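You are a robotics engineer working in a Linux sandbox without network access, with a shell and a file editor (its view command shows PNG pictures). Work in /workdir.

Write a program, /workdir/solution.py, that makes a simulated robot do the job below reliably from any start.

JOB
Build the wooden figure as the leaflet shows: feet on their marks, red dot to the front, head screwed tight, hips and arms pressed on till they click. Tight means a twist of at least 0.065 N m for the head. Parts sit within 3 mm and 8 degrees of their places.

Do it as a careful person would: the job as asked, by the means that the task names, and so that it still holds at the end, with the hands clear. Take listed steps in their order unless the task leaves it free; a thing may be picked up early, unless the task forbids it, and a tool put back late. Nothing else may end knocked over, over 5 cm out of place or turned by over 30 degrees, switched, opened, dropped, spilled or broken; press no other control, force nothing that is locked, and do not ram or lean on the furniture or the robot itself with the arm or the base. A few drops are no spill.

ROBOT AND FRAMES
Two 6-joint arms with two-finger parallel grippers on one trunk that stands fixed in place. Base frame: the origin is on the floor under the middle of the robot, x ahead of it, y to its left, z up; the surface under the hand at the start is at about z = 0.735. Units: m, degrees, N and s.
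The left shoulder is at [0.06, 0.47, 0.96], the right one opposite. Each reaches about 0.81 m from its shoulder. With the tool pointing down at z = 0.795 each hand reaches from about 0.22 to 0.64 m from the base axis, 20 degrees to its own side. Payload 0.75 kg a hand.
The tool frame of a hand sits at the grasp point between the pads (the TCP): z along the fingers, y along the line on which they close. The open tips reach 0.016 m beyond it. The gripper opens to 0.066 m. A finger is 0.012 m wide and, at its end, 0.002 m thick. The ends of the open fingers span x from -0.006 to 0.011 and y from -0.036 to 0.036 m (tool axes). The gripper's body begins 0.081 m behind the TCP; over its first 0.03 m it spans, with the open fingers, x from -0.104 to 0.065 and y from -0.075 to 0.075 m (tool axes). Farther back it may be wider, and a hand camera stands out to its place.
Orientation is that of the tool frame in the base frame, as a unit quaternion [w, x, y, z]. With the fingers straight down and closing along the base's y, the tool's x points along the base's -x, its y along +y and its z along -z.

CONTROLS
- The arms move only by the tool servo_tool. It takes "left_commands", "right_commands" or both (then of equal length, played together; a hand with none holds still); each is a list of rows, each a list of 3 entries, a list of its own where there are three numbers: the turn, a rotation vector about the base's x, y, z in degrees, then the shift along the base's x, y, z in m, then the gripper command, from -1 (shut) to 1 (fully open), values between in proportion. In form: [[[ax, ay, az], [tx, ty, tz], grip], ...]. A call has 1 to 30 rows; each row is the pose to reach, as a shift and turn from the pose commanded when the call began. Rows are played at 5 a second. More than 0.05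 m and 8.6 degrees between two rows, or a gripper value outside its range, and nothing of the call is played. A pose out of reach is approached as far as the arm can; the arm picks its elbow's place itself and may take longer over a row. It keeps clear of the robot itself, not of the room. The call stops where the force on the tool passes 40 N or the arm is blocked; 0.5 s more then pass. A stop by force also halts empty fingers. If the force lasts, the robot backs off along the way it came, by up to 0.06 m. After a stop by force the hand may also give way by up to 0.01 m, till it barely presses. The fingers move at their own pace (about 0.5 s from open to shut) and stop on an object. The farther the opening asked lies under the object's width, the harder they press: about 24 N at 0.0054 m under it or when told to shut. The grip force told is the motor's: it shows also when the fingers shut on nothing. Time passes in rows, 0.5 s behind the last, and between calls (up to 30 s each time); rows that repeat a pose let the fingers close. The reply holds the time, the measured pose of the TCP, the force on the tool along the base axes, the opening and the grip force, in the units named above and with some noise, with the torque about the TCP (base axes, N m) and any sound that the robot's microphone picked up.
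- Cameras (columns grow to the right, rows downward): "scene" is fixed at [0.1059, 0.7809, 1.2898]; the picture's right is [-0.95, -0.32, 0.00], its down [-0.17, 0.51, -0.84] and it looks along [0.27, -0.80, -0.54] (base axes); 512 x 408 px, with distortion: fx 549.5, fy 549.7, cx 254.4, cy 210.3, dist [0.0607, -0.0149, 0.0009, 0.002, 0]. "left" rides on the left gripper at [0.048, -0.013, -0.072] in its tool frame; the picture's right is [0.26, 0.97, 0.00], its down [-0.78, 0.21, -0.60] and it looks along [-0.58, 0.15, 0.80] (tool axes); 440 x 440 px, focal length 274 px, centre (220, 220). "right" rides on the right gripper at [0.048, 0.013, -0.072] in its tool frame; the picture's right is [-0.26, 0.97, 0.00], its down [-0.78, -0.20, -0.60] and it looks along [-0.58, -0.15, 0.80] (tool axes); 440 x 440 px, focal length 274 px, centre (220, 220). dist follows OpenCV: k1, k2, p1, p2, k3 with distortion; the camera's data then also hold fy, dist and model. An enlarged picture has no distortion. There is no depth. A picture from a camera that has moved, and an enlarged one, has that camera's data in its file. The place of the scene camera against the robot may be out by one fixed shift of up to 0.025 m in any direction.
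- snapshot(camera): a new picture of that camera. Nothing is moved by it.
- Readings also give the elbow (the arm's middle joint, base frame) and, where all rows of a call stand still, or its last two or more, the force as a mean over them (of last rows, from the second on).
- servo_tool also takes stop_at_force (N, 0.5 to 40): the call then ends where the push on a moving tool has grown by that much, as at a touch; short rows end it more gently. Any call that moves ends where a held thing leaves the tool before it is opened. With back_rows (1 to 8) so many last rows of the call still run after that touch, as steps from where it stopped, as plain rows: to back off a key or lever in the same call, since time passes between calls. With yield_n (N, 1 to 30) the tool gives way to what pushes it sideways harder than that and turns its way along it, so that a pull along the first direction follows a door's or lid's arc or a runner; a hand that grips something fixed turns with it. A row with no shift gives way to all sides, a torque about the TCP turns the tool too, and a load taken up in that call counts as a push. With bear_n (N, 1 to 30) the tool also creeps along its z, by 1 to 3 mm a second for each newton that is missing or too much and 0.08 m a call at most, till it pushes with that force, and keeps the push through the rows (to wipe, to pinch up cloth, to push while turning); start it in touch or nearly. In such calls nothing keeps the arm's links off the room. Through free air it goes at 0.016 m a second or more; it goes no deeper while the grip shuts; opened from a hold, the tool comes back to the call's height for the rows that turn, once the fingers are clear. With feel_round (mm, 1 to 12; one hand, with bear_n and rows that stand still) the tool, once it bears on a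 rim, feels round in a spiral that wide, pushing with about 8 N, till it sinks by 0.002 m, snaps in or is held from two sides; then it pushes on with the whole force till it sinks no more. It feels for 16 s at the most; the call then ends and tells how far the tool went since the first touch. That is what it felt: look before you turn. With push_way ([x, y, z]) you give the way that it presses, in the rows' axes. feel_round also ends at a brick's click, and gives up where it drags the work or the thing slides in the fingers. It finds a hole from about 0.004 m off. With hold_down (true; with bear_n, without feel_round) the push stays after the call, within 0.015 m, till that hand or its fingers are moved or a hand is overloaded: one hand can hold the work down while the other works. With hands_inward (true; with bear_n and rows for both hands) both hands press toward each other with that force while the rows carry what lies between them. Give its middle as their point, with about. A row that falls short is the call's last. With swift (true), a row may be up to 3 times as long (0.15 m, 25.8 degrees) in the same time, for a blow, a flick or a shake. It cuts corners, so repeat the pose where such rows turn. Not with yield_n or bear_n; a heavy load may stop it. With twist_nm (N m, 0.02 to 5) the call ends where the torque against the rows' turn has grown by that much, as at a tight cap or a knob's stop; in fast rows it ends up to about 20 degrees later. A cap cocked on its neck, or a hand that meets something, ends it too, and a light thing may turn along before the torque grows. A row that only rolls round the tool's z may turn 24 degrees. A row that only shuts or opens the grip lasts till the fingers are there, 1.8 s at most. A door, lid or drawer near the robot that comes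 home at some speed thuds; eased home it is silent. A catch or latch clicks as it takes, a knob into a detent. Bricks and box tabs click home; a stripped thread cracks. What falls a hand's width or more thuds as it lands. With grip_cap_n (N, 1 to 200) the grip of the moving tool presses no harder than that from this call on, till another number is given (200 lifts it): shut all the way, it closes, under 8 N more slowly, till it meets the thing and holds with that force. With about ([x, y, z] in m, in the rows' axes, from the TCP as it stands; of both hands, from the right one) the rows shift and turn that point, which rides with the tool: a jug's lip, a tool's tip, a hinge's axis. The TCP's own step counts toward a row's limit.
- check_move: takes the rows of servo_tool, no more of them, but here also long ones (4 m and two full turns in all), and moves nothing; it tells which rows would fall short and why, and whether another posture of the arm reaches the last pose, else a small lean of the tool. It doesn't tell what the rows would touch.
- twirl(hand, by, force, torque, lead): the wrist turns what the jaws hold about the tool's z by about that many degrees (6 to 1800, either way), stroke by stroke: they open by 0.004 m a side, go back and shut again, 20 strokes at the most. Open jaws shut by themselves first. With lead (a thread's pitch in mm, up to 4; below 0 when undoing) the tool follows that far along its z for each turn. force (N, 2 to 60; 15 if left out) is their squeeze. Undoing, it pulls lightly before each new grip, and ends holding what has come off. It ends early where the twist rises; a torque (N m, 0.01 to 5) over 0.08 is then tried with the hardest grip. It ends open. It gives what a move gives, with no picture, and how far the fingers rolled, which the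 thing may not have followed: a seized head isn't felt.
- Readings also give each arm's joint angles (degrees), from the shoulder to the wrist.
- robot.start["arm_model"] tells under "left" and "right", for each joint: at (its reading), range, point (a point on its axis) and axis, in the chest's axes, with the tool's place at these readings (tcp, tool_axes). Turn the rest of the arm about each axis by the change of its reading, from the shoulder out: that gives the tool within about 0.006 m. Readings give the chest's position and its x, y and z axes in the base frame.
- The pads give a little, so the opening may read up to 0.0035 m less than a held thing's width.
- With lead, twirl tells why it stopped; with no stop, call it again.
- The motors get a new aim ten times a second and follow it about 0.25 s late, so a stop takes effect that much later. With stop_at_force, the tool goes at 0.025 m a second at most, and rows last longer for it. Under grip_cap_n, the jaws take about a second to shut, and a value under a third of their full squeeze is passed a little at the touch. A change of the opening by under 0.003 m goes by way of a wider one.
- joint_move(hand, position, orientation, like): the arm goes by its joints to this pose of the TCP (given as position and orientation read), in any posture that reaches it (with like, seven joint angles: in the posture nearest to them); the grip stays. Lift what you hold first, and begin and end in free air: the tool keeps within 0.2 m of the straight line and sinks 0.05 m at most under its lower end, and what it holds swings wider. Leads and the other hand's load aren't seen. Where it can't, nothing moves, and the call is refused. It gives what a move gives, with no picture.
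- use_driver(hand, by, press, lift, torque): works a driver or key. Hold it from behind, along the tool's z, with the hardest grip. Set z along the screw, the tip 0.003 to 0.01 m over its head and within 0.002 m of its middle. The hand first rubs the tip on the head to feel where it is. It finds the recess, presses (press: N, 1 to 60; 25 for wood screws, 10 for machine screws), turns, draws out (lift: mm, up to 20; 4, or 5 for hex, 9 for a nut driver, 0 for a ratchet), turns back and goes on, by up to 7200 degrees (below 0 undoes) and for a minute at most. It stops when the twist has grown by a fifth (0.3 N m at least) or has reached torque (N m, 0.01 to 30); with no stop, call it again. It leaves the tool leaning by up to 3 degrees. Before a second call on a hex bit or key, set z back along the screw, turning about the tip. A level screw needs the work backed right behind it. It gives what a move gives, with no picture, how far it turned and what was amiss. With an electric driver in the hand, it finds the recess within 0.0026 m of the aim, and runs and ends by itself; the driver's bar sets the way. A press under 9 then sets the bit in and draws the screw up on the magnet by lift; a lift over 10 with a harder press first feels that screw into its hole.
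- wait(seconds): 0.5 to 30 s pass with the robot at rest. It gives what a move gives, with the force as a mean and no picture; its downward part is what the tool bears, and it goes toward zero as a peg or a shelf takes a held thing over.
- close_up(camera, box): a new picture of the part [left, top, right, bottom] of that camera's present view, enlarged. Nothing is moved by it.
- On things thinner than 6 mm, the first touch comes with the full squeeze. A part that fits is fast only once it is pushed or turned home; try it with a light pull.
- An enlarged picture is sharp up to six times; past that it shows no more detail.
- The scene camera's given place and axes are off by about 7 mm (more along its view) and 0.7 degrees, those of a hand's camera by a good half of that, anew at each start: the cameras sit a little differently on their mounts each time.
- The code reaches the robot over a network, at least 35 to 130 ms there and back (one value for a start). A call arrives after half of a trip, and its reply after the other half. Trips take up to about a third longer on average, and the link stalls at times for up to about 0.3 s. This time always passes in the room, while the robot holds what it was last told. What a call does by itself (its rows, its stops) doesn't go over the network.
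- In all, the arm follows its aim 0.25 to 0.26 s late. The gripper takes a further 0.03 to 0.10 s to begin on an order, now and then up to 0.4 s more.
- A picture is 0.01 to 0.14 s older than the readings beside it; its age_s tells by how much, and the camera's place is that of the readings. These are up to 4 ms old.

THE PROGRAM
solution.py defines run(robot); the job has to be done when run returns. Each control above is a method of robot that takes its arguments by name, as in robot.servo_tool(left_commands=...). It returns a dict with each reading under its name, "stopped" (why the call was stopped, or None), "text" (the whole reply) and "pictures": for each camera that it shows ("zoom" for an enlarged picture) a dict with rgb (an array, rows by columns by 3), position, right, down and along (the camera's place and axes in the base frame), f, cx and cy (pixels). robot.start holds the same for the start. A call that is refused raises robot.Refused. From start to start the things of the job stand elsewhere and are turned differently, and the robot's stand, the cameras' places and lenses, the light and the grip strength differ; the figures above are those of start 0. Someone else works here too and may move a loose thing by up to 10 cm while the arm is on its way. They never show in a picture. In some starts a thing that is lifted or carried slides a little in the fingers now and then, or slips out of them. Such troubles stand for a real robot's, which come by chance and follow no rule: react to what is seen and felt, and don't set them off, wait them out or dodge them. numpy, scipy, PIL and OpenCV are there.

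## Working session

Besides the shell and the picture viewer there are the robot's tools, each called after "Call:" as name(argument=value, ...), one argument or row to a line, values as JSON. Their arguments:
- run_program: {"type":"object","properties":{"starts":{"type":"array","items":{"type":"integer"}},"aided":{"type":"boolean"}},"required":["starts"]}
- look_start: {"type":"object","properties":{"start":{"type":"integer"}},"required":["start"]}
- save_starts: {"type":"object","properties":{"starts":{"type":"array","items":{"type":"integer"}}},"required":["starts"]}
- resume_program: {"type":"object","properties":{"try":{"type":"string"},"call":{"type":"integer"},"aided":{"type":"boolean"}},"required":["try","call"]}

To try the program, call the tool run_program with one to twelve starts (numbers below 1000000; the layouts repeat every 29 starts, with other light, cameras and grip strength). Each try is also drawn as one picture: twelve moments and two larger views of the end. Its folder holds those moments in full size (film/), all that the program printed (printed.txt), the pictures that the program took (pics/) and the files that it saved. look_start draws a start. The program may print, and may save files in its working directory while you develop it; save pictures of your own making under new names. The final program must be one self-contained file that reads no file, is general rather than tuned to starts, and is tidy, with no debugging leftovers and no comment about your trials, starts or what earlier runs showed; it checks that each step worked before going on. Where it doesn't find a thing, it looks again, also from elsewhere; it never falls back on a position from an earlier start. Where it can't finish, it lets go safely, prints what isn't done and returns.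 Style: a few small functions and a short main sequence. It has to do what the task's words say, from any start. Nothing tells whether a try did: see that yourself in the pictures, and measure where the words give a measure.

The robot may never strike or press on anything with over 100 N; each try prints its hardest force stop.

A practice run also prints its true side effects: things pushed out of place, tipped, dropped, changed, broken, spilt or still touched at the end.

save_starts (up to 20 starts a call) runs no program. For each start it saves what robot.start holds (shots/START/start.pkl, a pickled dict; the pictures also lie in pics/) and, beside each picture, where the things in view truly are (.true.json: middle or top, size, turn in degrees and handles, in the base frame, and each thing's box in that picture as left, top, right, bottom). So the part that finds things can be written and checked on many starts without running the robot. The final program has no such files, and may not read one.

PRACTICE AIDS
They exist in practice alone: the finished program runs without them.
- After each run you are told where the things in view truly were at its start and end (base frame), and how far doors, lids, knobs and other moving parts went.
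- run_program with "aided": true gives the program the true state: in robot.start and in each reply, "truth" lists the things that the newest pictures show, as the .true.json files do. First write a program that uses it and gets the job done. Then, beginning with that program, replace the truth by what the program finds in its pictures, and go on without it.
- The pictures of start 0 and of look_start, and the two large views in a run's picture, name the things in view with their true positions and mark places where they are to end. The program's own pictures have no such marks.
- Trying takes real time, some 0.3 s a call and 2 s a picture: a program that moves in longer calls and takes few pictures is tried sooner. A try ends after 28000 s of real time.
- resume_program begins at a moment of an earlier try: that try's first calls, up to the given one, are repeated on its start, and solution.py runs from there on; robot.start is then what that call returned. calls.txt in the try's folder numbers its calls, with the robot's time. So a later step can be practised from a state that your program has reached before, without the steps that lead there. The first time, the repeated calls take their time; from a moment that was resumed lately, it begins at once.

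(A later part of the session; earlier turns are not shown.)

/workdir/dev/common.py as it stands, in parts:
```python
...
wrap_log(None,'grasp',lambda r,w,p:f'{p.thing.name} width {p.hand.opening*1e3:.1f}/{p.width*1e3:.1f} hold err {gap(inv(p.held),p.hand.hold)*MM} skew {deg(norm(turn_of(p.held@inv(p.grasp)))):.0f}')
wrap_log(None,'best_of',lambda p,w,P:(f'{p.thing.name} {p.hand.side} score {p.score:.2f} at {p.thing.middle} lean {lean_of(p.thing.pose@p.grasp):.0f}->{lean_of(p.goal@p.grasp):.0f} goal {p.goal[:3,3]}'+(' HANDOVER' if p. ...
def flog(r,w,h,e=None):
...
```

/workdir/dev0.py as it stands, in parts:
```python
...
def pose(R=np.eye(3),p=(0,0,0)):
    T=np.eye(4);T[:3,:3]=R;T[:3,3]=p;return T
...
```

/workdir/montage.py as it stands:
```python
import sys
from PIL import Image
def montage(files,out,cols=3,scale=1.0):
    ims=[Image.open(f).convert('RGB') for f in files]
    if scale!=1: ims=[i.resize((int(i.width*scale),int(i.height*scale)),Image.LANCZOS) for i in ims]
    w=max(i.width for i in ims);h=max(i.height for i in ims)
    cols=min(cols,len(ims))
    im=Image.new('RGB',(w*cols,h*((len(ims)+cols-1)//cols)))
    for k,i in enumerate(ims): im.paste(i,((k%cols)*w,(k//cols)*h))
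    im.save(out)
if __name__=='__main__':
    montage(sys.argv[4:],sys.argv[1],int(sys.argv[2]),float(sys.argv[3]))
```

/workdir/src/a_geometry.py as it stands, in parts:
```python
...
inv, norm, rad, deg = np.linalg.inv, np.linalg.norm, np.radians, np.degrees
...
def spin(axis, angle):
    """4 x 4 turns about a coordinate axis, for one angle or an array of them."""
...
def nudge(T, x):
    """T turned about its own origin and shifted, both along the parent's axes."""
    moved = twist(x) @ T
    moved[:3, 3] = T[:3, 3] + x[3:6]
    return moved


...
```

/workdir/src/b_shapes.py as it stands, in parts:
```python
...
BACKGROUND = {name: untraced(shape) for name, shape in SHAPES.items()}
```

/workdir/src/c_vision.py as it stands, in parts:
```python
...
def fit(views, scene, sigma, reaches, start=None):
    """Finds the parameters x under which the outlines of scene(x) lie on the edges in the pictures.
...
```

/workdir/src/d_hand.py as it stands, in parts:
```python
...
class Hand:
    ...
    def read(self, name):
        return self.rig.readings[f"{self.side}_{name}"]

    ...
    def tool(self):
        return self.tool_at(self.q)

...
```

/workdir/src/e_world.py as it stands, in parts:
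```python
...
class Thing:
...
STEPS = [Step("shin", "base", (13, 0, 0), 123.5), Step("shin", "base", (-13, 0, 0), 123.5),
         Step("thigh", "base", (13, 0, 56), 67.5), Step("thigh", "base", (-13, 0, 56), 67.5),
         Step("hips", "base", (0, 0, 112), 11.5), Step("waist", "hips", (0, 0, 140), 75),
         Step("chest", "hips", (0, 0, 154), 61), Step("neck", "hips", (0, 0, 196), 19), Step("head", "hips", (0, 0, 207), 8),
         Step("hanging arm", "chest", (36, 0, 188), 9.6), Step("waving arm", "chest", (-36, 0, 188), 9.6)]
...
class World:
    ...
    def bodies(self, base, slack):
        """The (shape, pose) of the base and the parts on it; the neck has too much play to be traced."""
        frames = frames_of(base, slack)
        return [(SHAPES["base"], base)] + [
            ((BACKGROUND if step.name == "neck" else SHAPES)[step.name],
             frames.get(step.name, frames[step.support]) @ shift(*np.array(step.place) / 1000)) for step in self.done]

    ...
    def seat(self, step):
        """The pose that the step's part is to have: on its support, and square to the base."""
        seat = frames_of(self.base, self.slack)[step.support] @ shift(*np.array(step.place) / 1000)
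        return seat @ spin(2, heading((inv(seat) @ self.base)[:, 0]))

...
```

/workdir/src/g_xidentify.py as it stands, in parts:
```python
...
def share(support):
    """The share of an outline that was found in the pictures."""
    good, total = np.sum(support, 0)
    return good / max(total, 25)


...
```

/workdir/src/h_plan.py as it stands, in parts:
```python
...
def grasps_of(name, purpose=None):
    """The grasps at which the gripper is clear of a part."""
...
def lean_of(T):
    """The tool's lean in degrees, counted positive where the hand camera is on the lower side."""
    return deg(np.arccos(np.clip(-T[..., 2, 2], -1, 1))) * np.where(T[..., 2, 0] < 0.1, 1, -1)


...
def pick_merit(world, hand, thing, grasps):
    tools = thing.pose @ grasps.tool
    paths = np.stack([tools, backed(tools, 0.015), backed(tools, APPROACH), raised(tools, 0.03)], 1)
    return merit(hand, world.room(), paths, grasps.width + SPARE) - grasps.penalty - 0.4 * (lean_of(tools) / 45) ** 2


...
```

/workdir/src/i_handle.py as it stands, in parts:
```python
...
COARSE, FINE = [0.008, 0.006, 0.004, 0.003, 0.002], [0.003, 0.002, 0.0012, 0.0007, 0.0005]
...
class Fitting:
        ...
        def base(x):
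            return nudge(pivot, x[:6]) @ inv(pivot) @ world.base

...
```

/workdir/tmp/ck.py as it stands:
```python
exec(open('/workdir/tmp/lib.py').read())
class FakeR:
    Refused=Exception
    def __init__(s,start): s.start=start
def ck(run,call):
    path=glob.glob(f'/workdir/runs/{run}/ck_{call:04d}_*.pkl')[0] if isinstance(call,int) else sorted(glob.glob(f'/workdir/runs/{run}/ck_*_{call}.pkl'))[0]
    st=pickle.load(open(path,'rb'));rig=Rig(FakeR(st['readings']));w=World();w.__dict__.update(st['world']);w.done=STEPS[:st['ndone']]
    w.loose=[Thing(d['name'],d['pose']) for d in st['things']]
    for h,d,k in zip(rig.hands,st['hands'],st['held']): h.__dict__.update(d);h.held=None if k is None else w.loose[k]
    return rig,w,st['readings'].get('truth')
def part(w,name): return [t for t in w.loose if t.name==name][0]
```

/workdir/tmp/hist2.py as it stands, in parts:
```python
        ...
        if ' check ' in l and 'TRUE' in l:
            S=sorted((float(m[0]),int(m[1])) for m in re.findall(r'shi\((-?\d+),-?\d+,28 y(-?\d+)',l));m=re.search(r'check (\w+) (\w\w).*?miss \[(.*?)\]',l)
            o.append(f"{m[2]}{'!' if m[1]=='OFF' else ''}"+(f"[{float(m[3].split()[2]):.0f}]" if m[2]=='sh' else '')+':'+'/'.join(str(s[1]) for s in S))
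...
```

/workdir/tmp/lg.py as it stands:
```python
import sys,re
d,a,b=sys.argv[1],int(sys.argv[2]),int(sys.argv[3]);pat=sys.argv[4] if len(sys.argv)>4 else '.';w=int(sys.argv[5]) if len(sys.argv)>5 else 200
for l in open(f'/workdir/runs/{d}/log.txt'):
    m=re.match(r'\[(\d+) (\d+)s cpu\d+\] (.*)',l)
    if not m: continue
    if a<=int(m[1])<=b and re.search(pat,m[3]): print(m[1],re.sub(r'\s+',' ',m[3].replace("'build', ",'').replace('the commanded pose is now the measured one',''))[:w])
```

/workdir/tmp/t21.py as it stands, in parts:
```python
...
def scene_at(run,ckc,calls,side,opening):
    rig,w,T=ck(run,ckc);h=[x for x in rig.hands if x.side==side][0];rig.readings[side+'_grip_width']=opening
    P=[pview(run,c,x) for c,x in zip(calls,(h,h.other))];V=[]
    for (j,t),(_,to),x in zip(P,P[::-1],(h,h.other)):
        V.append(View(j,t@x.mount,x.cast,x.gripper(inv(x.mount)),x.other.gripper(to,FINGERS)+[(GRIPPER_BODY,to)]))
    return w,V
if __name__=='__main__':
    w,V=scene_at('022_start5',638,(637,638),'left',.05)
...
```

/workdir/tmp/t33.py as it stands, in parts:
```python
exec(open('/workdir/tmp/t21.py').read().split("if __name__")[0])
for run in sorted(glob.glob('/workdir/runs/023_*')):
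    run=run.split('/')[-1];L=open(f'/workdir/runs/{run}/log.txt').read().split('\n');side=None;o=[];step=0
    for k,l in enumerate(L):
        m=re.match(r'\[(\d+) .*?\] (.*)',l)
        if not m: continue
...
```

```bash
cd /workdir; python3 tmp/lg.py 024_start11 0 330 'step[01]|measure|check|toe|engage|lower|TROU|best_of shin|grasp shin' 170; python3 tmp/lg.py 024_start15 154 560 '^(?!find_base|CHECKPOINT (cl|su))' 150
```

```text
149 toe_turn 0
149 toe_turn 0
173 TROUBLE the base is not where it was ['shift_base', 'move_over', 'pick', 'grasp'] TRUE base[0.403, 0.059] y-93.0 
192 toe_turn 80
239 toe_turn 0
239 toe_turn 0
264 CHECKPOINT step0 264
264 best_of shin left score 4.61 at [0.56 0.25 0.76] lean 20->20 goal [0.34 0.06 0.76]
276 grasp shin width 16.0/17.1 hold err [ 0.23 -0.06 0.3 0.22 0. -0.2 ] skew 0
284 measure [0.62 0.88] miss [ -0.67 1.56 3.72 0.61 1.73 138.47] hips [0. 0. 0.] chest [0. 0. 0.]
286 measure [0.62 0.84] miss [ -0.72 0.87 4.63 1.02 1.79 138.71] hips [0. 0. 0.] chest [0. 0. 0.]
286 toe_turn 0
289 measure [0.69 0.89] miss [ 0.15 0.76 0.2 -0.82 0.16 128.28] hips [0. 0. 0.] chest [0. 0. 0.]
295 measure [0.64 0.87] miss [ -0.32 0.69 -0.13 -0.54 -0.57 119.31] hips [0. 0. 0.] chest [0. 0. 0.]
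295 engage miss [ -0.32 0.69 -0.13 -0.54 -0.57 119.31]
301 lower 0.003 miss [-0.18 0.07 0.25 -1.09 -2.08 6.23]
303 measure [0.68 0.84] miss [-0.25 -0.04 1.83 -0.33 -0.44 7.75] hips [0. 0. 0.] chest [0. 0. 0.]
304 lower -0.004 miss [-0.3 0.45 -0.11 -1.38 -1.16 0.45]
308 measure [0.69 0.85] miss [-0.22 0.6 0.45 -0.69 -0.1 -0.18] hips [0. 0. 0.] chest [0. 0. 0.]
308 toe_turn 0
308 check OK shin miss [-0.22 0.6 0.45 -0.69 -0.1 -0.18] TRUE base[0.337, 0.043] y-92.0 shi(12,8,28 y2 t0)
308 CHECKPOINT step1 308
308 best_of shin right score 3.01 at [0.55 0.02 0.76] lean 40->40 goal [0.34 0.03 0.76]
324 grasp shin width 15.2/17.1 hold err [ 0.03 -0.67 0.27 -3.57 0. 0.17] skew 0
154 toe_turn 0
154 toe_turn 0
154 adopt spots 11 missing [] odd []
154 CHECKPOINT shift 154
154 best_of hanging arm left score 4.40 at [0.46 0.12 0.74] lean 2->2 goal [0.4 0.21 0.74]
161 refind hanging arm 0.56 [-0.01 -0.01 -0.33 1.11 -1.48 0.12]
164 refind hanging arm 0.56 [-0.02 -0.01 0.17 0.08 0.1 0.21]
166 grasp hanging arm width 10.4/12.0 hold err [-0.06 -0.05 -0.16 -0.85 0. 0.84] skew 0
174 set_down at [0.4 0.21 0.74] miss
175 refind hanging arm 0.56 [ 0.01 -0.01 -1.05 -1.1 -1.18 0.18]
175 best_of base left score 3.54 at [ 0.44 -0.02 0.81] lean 20->20 goal [0.38 0.08 0.76]
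179 refind base 0.77 [ 0.04 0.05 0.73 0.9 -1.05 0.36]
181 refind base 0.79 [ 0.08 0.16 0.09 -0.31 -0.2 0.28]
187 grasp base width 29.6/29.6 hold err [-0.04 -0.91 0.2 -5.07 0. -2.09] skew 0
189  servo_tool {} stopped in row 10 (left hand): the force on the tool passed its limit at 40 N (the readings are from after the stop); stopped in row 10
197 set_down at [0.38 0.08 0.76] miss
198 refind base 0.83 [ 0.2 0.28 0.1 -0.29 -0.66 0.91]
198 best_of none of 0
198 CHECKPOINT step0 198
198 best_of shin left score 4.54 at [0.61 0.21 0.76] lean 20->20 goal [0.38 0.1 0.76]
203 refind shin 0.82 [ 0.06 0.15 0.64 0.13 -1.42 0.54]
206 refind shin 0.82 [ 0.03 0.08 0.35 -0.08 -0.12 0.42]
212 grasp shin width 15.5/17.1 hold err [-0.01 -0.49 0.03 -4.37 0. -3.02] skew 0
221 measure [0.67 0.81] miss [ -0.02 2.63 4.1 -1.17 0.99 139.29] hips [0. 0. 0.] chest [0. 0. 0.]
223 measure [0.71 0.82] miss [ 0.19 2.31 5.16 -1.08 1.12 138.79] hips [0. 0. 0.] chest [0. 0. 0.]
223 toe_turn 0
226 measure [0.68 0.89] miss [ -0.24 0.38 -1.15 -0.28 -0.2 129.48] hips [0. 0. 0.] chest [0. 0. 0.]
228 engage miss [ -0.16 -0.18 0.09 0.38 0.31 117.23]
232 measure [0.15 0.86] miss [ 2.07 -0.48 2.82 0.16 -2.07 110.21] hips [0. 0. 0.] chest [0. 0. 0.]
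241 measure [0.22 0.88] miss [-0.58 0.4 0.06 5.3 3.46 24.28] hips [0. 0. 0.] chest [0. 0. 0.]
244 lower 0.003 miss [-0.12 0.08 -0.04 0.14 -0.48 2.9 ]
246 measure [0.23 0.87] miss [0.15 1.38 2.07 3.99 3.97 3.71] hips [0. 0. 0.] chest [0. 0. 0.]
247 lower -0.004 miss [ 0.15 0.24 -0.11 0.58 0.77 -5.07]
251 measure [0.64 0.84] miss [-0.79 -0.61 -3.73 5.04 8.47 -0.3 ] hips [0. 0. 0.] chest [0. 0. 0.]
251 TROUBLE the shin is not on the figure as it should be ['keep_trying', 'carry_out', 'check'] TRUE base[0.384, 0.076] y-94.0 shi(19,17,28 y-8 t0)
272 toe_turn -20
340 toe_turn 0
340 toe_turn 0
340 toe_turn -50
340 toe_turn -5
340 adopt spots 4 missing [] odd []
340 CHECKPOINT shift 340
340 best_of none of 0
340 CHECKPOINT step0 340
340 best_of shin left score 4.62 at [0.37 0.1 0.78] lean 20->20 goal [0.39 0.09 0.76]
345 refind shin 0.78 [ 0.03 0.08 1.06 0.9 -1.3 0.39]
347 refind shin 0.75 [-0.02 -0.04 0.28 0.07 0.13 0.09]
350 grasp shin width 15.5/17.1 hold err [ 0.07 0.23 0.47 0.84 0. -0.63] skew 0
358 measure [0.64 0.81] miss [ -0.81 0.55 7.45 1.49 -0.05 137.15] hips [0. 0. 0.] chest [0. 0. 0.]
360 measure [0.76 0.91] miss [ -0.21 -0.04 9.31 1.84 0.15 136.55] hips [0. 0. 0.] chest [0. 0. 0.]
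360 toe_turn 0
364 measure [0.71 0.85] miss [ -0.3 0.56 0.24 -0.34 0.37 129.15] hips [0. 0. 0.] chest [0. 0. 0.]
368 measure [0.75 0.91] miss [ -0.02 -0.72 -0.4 0.32 0.06 119.47] hips [0. 0. 0.] chest [0. 0. 0.]
368 engage miss [ -0.02 -0.72 -0.4 0.32 0.06 119.47]
374 lower 0.003 miss [-0.61 -0.11 0.31 1.34 0.19 5.53]
376 measure [0.66 0.86] miss [-0.12 -0.22 -1.34 0.65 0.22 6.03] hips [0. 0. 0.] chest [0. 0. 0.]
377 lower -0.004 miss [-0.62 -0.09 0.28 0.67 -0.99 0.44]
381 measure [0.71 0.84] miss [-0.51 -0.04 0.57 0.41 -0.59 0.41] hips [0. 0. 0.] chest [0. 0. 0.]
381 toe_turn 0
381 check OK shin miss [-0.51 -0.04 0.57 0.41 -0.59 0.41] TRUE base[0.384, 0.078] y-93.0 shi(14,9,28 y1 t0)
381 CHECKPOINT step1 381
381 best_of shin left score 4.49 at [0.54 0.24 0.76] lean 0->0 goal [0.39 0.07 0.76]
388 refind shin 0.73 [ 0.08 -0.33 3.25 0.11 -1.32 0.34]
391 refind shin 0.81 [ 0.12 -0.09 -0.12 -0.19 -0.19 0.1 ]
396 grasp shin width 16.3/17.1 hold err [ 0.34 -0.21 0.13 -1.79 0. 0.31] skew 0
406 measure [0.73 0.82] miss [ 0.43 -0.36 -0.89 -0.2 -0.01 140.13] hips [0. 0. 0.] chest [0. 0. 0.]
408 measure [0.81 0.76] miss [ 0.5 -0.87 -1.38 -0.67 0.02 140.14] hips [0. 0. 0.] chest [0. 0. 0.]
408 toe_turn 0
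412 measure [0.78 0.88] miss [ -0.17 0.2 -0.19 -0.58 -0.66 130.2 ] hips [0. 0. 0.] chest [0. 0. 0.]
417 measure [0.79 0.88] miss [ -0.03 0.14 -0. 0.41 -0.97 121.55] hips [0. 0. 0.] chest [0. 0. 0.]
417 engage miss [ -0.03 0.14 -0. 0.41 -0.97 121.55]
421 measure [0.81 0.83] miss [ -0.14 0.06 0.48 -0.09 0.36 104.93] hips [0. 0. 0.] chest [0. 0. 0.]
425 measure [0.8 0.77] miss [ 0.21 0.19 0.09 0.02 0.34 88.56] hips [0. 0. 0.] chest [0. 0. 0.]
429 measure [0.76 0.73] miss [ 0.01 0.09 0.48 0.14 0.54 73.25] hips [0. 0. 0.] chest [0. 0. 0.]
433 measure [0.79 0.8 ] miss [-0.02 -0.07 0.33 0.31 -0.02 61.72] hips [0. 0. 0.] chest [0. 0. 0.]
437 measure [0.74 0.82] miss [ 0.22 -0.12 -0.02 0.42 0.43 48.28] hips [0. 0. 0.] chest [0. 0. 0.]
441 measure [0.76 0.76] miss [ 0.16 -0.18 0.04 0.31 0.16 34.42] hips [0. 0. 0.] chest [0. 0. 0.]
445 measure [0.74 0.77] miss [-0.06 -0.07 0.77 0.12 0.29 20.29] hips [0. 0. 0.] chest [0. 0. 0.]
449 measure [0.72 0.76] miss [ 0.03 0.14 1.13 -0.01 -0.25 14.84] hips [0. 0. 0.] chest [0. 0. 0.]
454 measure [0.73 0.77] miss [-0.14 -0.35 0.28 0.2 -0.54 12.31] hips [0. 0. 0.] chest [0. 0. 0.]
458 measure [0.72 0.75] miss [ 0.2 0.09 0.18 -0.05 -0.08 11.81] hips [0. 0. 0.] chest [0. 0. 0.]
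462 measure [0.78 0.73] miss [-0.03 0.07 0.02 -0.68 -0.6 12.69] hips [0. 0. 0.] chest [0. 0. 0.]
467 measure [0.76 0.72] miss [-0.15 0.02 0.11 0.28 0.07 10.62] hips [0. 0. 0.] chest [0. 0. 0.]
471 measure [0.73 0.74] miss [-0.09 -0.21 0.32 0.45 -0.02 10.63] hips [0. 0. 0.] chest [0. 0. 0.]
475 measure [0.73 0.76] miss [ 0.22 -0.36 0.09 0.39 -0.04 13.56] hips [0. 0. 0.] chest [0. 0. 0.]
475 TROUBLE the shin does not slide down ['carry_out', 'put_on', 'lower'] TRUE base[0.381, 0.08] y-96.0 shi(-12,9,41 y-2 t1) shi(13,8,28 y1 t0)
501 toe_turn -5
525 adopt spots 2 missing [] odd []
525 CHECKPOINT step1 525
525 best_of shin left score 4.60 at [0.37 0.07 0.78] lean 10->10 goal [0.38 0.07 0.76]
532 refind shin 0.71 [ 0.01 0.23 0.68 1.56 -0.52 0.17]
535 refind shin 0.59 [ 0.01 0.06 0.12 0.01 -0.22 0.1 ]
541 grasp shin width 15.5/17.1 hold err [ 0.05 -0.23 -0.05 -0.06 0. -0.86] skew 0
545 measure [0.73 0.74] miss [ 0.1 -0.33 -2.57 -0.45 -0.45 1.4 ] hips [0. 0. 0.] chest [0. 0. 0.]
547 measure [0.63 0.79] miss [-0.1 -0.18 -1.65 -0.62 -0.68 1.77] hips [0. 0. 0.] chest [0. 0. 0.]
547 toe_turn 0
548 lower 0.003 miss [-0.15 -0.41 0.07 0.16 -0.03 2.16]
550 measure [0.72 0.73] miss [-0.36 -0.74 0.83 0.43 -0.09 2.14] hips [0. 0. 0.] chest [0. 0. 0.]
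551 lower -0.004 miss [-0.39 -0.49 0.19 -0.29 0.04 0.55]
555 measure [0.72 0.79] miss [-0.29 -0.52 -2.22 0.41 0.07 0.08] hips [0. 0. 0.] chest [0. 0. 0.]
555 toe_turn 0
555 check OK shin miss [-0.29 -0.52 -2.22 0.41 0.07 0.08] TRUE base[0.381, 0.08] y-96.0 shi(-13,10,28 y0 t0) shi(13,8,28 y1 t0)
555 CHECKPOINT step2 555
555 best_of thigh left score 4.66 at [0.55 0.11 0.78] lean 19->20 goal [0.38 0.1 0.81]
```

```bash
cd /workdir; d=runs/024_start15/dbg; python3 montage.py tmp/m.png 2 0.8 $d/0226* $d/0232* $d/0421* $d/0441* $d/0458* $d/0475*; d=runs/024_start11/dbg; python3 tmp/lg.py 024_start11 324 360 'measure|check|toe|engage|lower|TROU' 170;  ls $d | awk -F_ '$1>=324 && $1<=365' | tr '\n' ' '; python3 tmp/lg.py 024_start15 655 662 . 100
```

```text
335 measure [0.84 0.87] miss [ -0.48 0.15 2.44 -1.35 0.69 140.36] hips [0. 0. 0.] chest [0. 0. 0.]
337 measure [0.8 0.72] miss [ -0.15 -0.03 2.56 -1.11 1.06 140.22] hips [0. 0. 0.] chest [0. 0. 0.]
337 toe_turn 0
341 measure [0.75 0.77] miss [ -0.01 0.18 0.02 0.94 -0.22 130.58] hips [0. 0. 0.] chest [0. 0. 0.]
345 engage miss [ -0.14 0.51 0.07 -0.57 -0.38 115.6 ]
350 lower 0.003 miss [ 0.22 0.26 -0.19 -0.73 -0.2 1.53]
352 measure [0.71 0.8 ] miss [ 0.25 0.51 0.66 -0.58 0.13 2.39] hips [0. 0. 0.] chest [0. 0. 0.]
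353 lower -0.004 miss [-0.52 0.03 0.28 0.88 -0.92 0.58]
357 measure [0.69 0.74] miss [-0.06 0.38 0.55 0.01 0. 1.05] hips [0. 0. 0.] chest [0. 0. 0.]
357 toe_turn 0
357 check OK shin miss [-0.06 0.38 0.55 0.01 0. 1.05] TRUE base[0.337, 0.043] y-92.0 shi(-12,9,28 y2 t0) shi(13,8,28 y8 t0)
0335_018_shin.jpg 0337_019_shin.jpg 0341_020_shin.jpg 0352_021_shin.jpg 0357_022_shin.jpg 0362_023_find.jpg 0365_024_find.jpg 659 grasp hips width 3.7/4.9 hold err [ 0.11 -0.19 -0.1 -1.48 0. -0.67] skew 0
661 find_base right [ -1.66 0.28 -0.7 12.12 -11.55 -7.53]
661 TROUBLE the base has been moved ['carry_out', 'put_on', 'approach', 'confirm_base'] TRUE base[0.381,
661 CHECKPOINT clear 661
```

View /workdir/tmp/m.png

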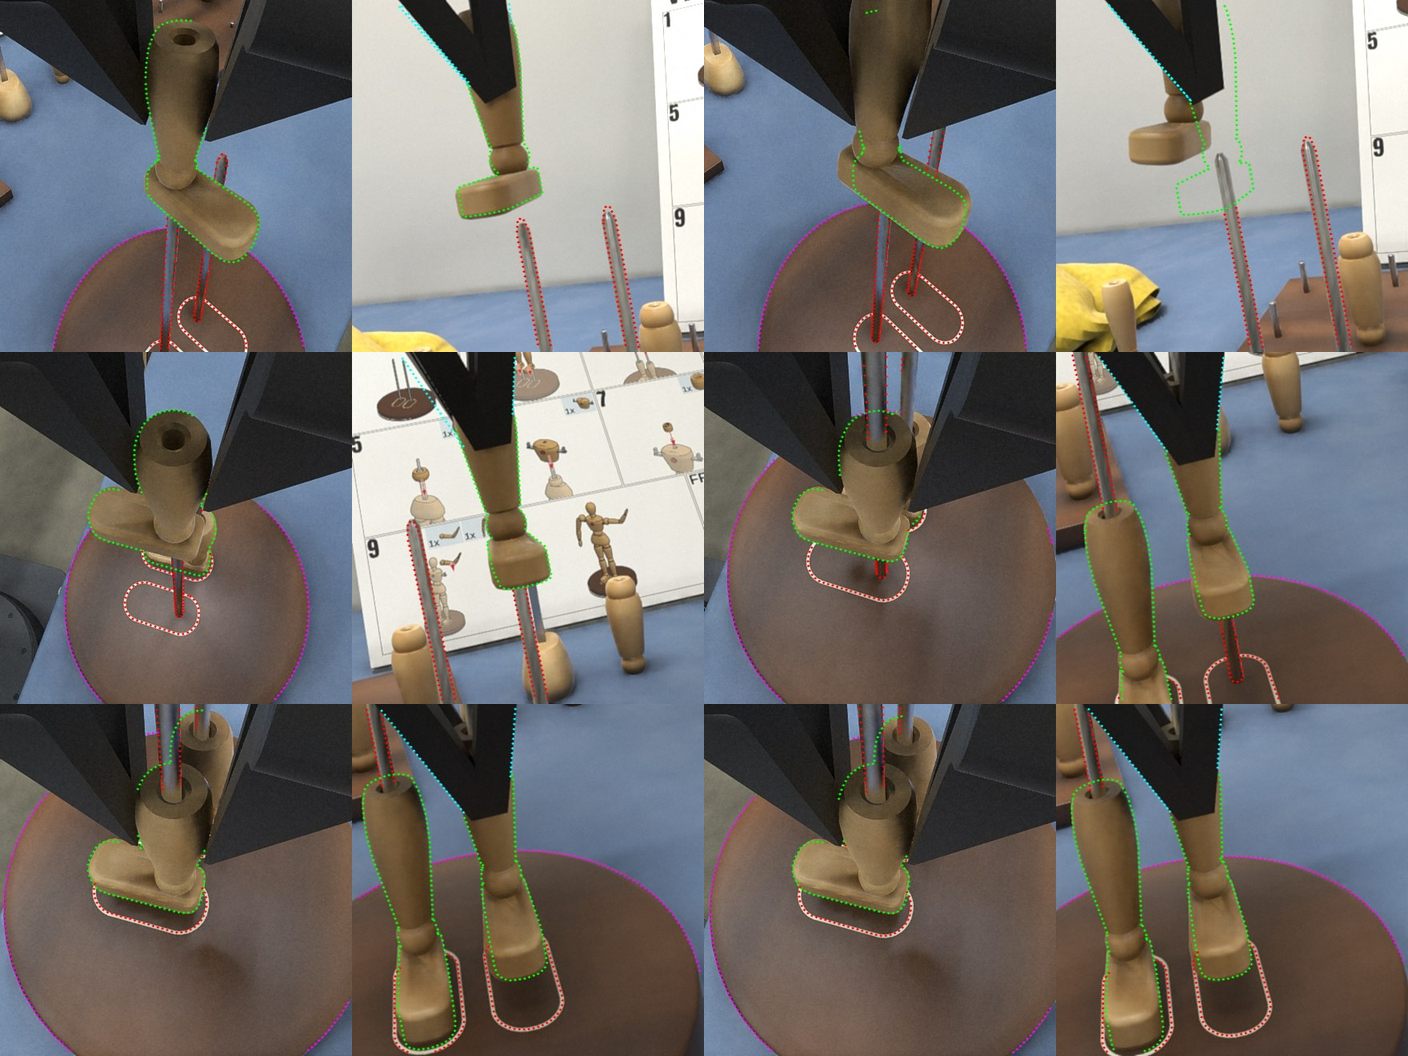

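```bash
cd /workdir; cat > tmp/t35.py <<'EOF'
exec(open('/workdir/tmp/t21.py').read().split("if __name__")[0])
o=[]
for run in sorted(glob.glob('/workdir/runs/02[34]_*')):
    run=run.split('/')[-1];L=open(f'/workdir/runs/{run}/log.txt').read().split('\n');side=None;step=0
    for k,l in enumerate(L):
        m=re.match(r'\[(\d+) .*?\] (.*)',l)
        if not m: continue
        c,t=int(m[1]),m[2]
        if t.startswith('CHECKPOINT step'): step=int(t.split()[1][4:])
        if t.startswith('best_of shin'): side=t.split()[2];side={'left':'right','right':'left'}[side] if 'HANDOVER' in t else side
        if t.startswith('check OK shin') and step==1:
            w,V=scene_at(run,'step2',(c-1,c),side,.025);w.done=[STEPS[1]]
            s=Thing('shin',w.seat(STEPS[0]));w.loose.append(s)
            def scene(x): return [v.bodies([(s.shape,nudge(s.pose,x[:6]))]+w.bodies(w.base@spin(2,x[6]),w.slack)+[(BACKGROUND[t.name],t.pose) for t in w.loose[:-1]],nudge(v.camera,np.r_[0,0,0,p])) for v,p in zip(V,x[7:].reshape(2,3))]
            r=fit(V,scene,[.02,.02,.05,.001,.001,.001,.02]+[.002]*6,[.004]+FINE)
            true=[int(m[1]) for m in re.findall(r'shi\((-?\d+),-?\d+,28 y(-?\d+)',t) if int(m[0])>0]
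            o.append(f"{run[2:].replace('_start','/')} {deg(r.x[2]-r.x[6]):.1f}/{true[0]} sh{share([p[0] for p in r.support]):.2f} sd{deg(np.sqrt(inv(r.information)[2,2])):.1f}")
print(' | '.join(o))
EOF
python3 tmp/t35.py; python3 - <<'EOF'
import glob,re,numpy as np
for f in sorted(glob.glob('/workdir/runs/02[34]_*/log.txt')):
    E=[np.array(m.split(),float)[[3,5]] for m in re.findall(r'hold err \[(.*?)\]',open(f).read())]
    print(f.split('/')[-2],' '.join(f'{a:.0f},{b:.0f}' for a,b in E if np.hypot(a,b)>2.2),'n',len(E))
EOF
```

```text
3/1 2.6/0 sh0.73 sd0.7 | 3/18 -2.0/-3 sh0.83 sd1.4 | 3/19 -3.1/-2 sh0.76 sd0.8 | 3/25 1.6/0 sh0.70 sd0.7 | 3/3 2.0/0 sh0.77 sd1.2 | 3/4 3.6/1 sh0.73 sd0.9 | 3/5 -0.6/1 sh0.77 sd0.7 | 3/6 4.0/4 sh0.80 sd0.8 | 4/10 1.0/0 sh0.61 sd1.5 | 4/11 4.9/8 sh0.76 sd0.8 | 4/12 0.3/1 sh0.74 sd0.6 | 4/14 -3.5/-2 sh0.77 sd0.8 | 4/15 -0.4/1 sh0.68 sd1.0 | 4/16 2.1/-1 sh0.66 sd0.8 | 4/17 2.4/1 sh0.79 sd0.8 | 4/8 -0.8/1 sh0.79 sd0.7
023_start1 -1,-2 3,2 n 13
023_start18  n 15
023_start19 -2,-2 n 12
023_start25  n 14
023_start3 -2,-2 -1,-3 n 14
023_start4 -2,-2 n 15
023_start5 2,-0 n 16
023_start6  n 15
024_start10  n 13
024_start11 -4,-0 -4,0 -3,-1 2,-0 n 14
024_start12 3,-2 n 14
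024_start14 -2,-0 2,-2 n 13
024_start15 -5,-2 -4,-3 n 10
024_start16 -4,-2 2,1 n 14
024_start17  n 14
024_start8  n 14
```

```bash
cd /workdir; python3 - <<'EOF'
import glob,re,numpy as np,collections
R=collections.defaultdict(list)
for f in sorted(glob.glob('/workdir/runs/02[34]_*/log.txt')):
    for l in open(f):
        t=l.split('] ',1)[-1]
        if t.startswith('CHECKPOINT step'): step=int(t.split()[1][4:])
        if t.startswith('grasp'): n=0
        if t.startswith('measure'):
            n+=1
            if n>1: R[step].append(float(t.split('[')[1].split()[0]))
for s in sorted(R): print(s,len(R[s]),sorted(R[s])[:12],np.median(R[s]))
EOF
cat > tmp/t36.py <<'EOF'
exec(open('/workdir/tmp/ck.py').read())
import time
rig,w,T=ck('024_start15',961);t=part(w,'waist');print(t.middle,[(x.name,np.round(x.middle,2)) for x in w.loose]);G=grasps_of('waist');h=rig.hands[1]
L=list(w.loose)
for drop in ([],['chest'],['head'],['chest','head'],'all'):
    w.loose=[x for x in L if x is t or not(drop=='all' or x.name in drop)]
    p=pick_merit(w,h,t,G);ok=p>-np.inf;print(drop,ok.sum(),p.max(),np.round(lean_of(t.pose@G.tool[ok])))
w.fixed=w.fixed[w.fixed[:,2]<.8];p=pick_merit(w,h,t,G);ok=p>-np.inf;print('no leaflet',ok.sum(),p.max(),sorted(set(np.round(lean_of(t.pose@G.tool[ok])))))
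EOF
python3 tmp/t36.py
```

```text
0 76 [0.15, 0.22, 0.23, 0.51, 0.6, 0.62, 0.62, 0.63, 0.63, 0.64, 0.64, 0.64] 0.71
1 88 [0.45, 0.47, 0.47, 0.5, 0.51, 0.52, 0.56, 0.56, 0.57, 0.63, 0.63, 0.64] 0.72
2 72 [0.57, 0.58, 0.6, 0.64, 0.67, 0.68, 0.68, 0.72, 0.72, 0.72, 0.72, 0.72] 0.795
3 73 [0.62, 0.65, 0.65, 0.67, 0.69, 0.7, 0.7, 0.71, 0.73, 0.73, 0.74, 0.74] 0.82
4 86 [0.64, 0.68, 0.69, 0.69, 0.7, 0.7, 0.7, 0.72, 0.74, 0.74, 0.75, 0.75] 0.83
5 73 [0.45, 0.56, 0.6, 0.66, 0.67, 0.68, 0.69, 0.69, 0.69, 0.7, 0.7, 0.7] 0.79
6 80 [0.45, 0.46, 0.47, 0.48, 0.49, 0.53, 0.53, 0.55, 0.57, 0.58, 0.59, 0.59] 0.66
7 67 [0.4, 0.48, 0.64, 0.64, 0.66, 0.69, 0.7, 0.71, 0.76, 0.76, 0.76, 0.76] 0.85
8 64 [0.36, 0.42, 0.45, 0.48, 0.49, 0.49, 0.5, 0.5, 0.51, 0.51, 0.51, 0.51] 0.63
9 94 [0.64, 0.64, 0.65, 0.65, 0.66, 0.66, 0.67, 0.67, 0.67, 0.67, 0.68, 0.68] 0.72
10 72 [0.45, 0.52, 0.52, 0.54, 0.55, 0.56, 0.57, 0.57, 0.57, 0.58, 0.58, 0.6] 0.69
[ 0.66 -0.17  0.74] [('neck', array([ 0.35, -0.13,  0.74])), ('head', array([ 0.51, -0.24,  0.77])), ('waving arm', array([ 0.43, -0.19,  0.74])), ('chest', array([ 0.59, -0.21,  0.77])), ('hanging arm', array([0.4 , 0.26, 0.74])), ('waist', array([ 0.66, -0.17,  0.74]))]
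[] 0 -inf []
['chest'] 7 1.272190148293207 [ 40.  30.  40.  30.  40. -30. -30.]
['head'] 0 -inf []
['chest', 'head'] 7 1.272190148293207 [ 40.  30.  40.  30.  40. -30. -30.]
all 7 1.272190148293207 [ 40.  30.  40.  30.  40. -30. -30.]
no leaflet 7 1.272190148293207 [np.float64(-30.0), np.float64(30.0), np.float64(40.0)]
```

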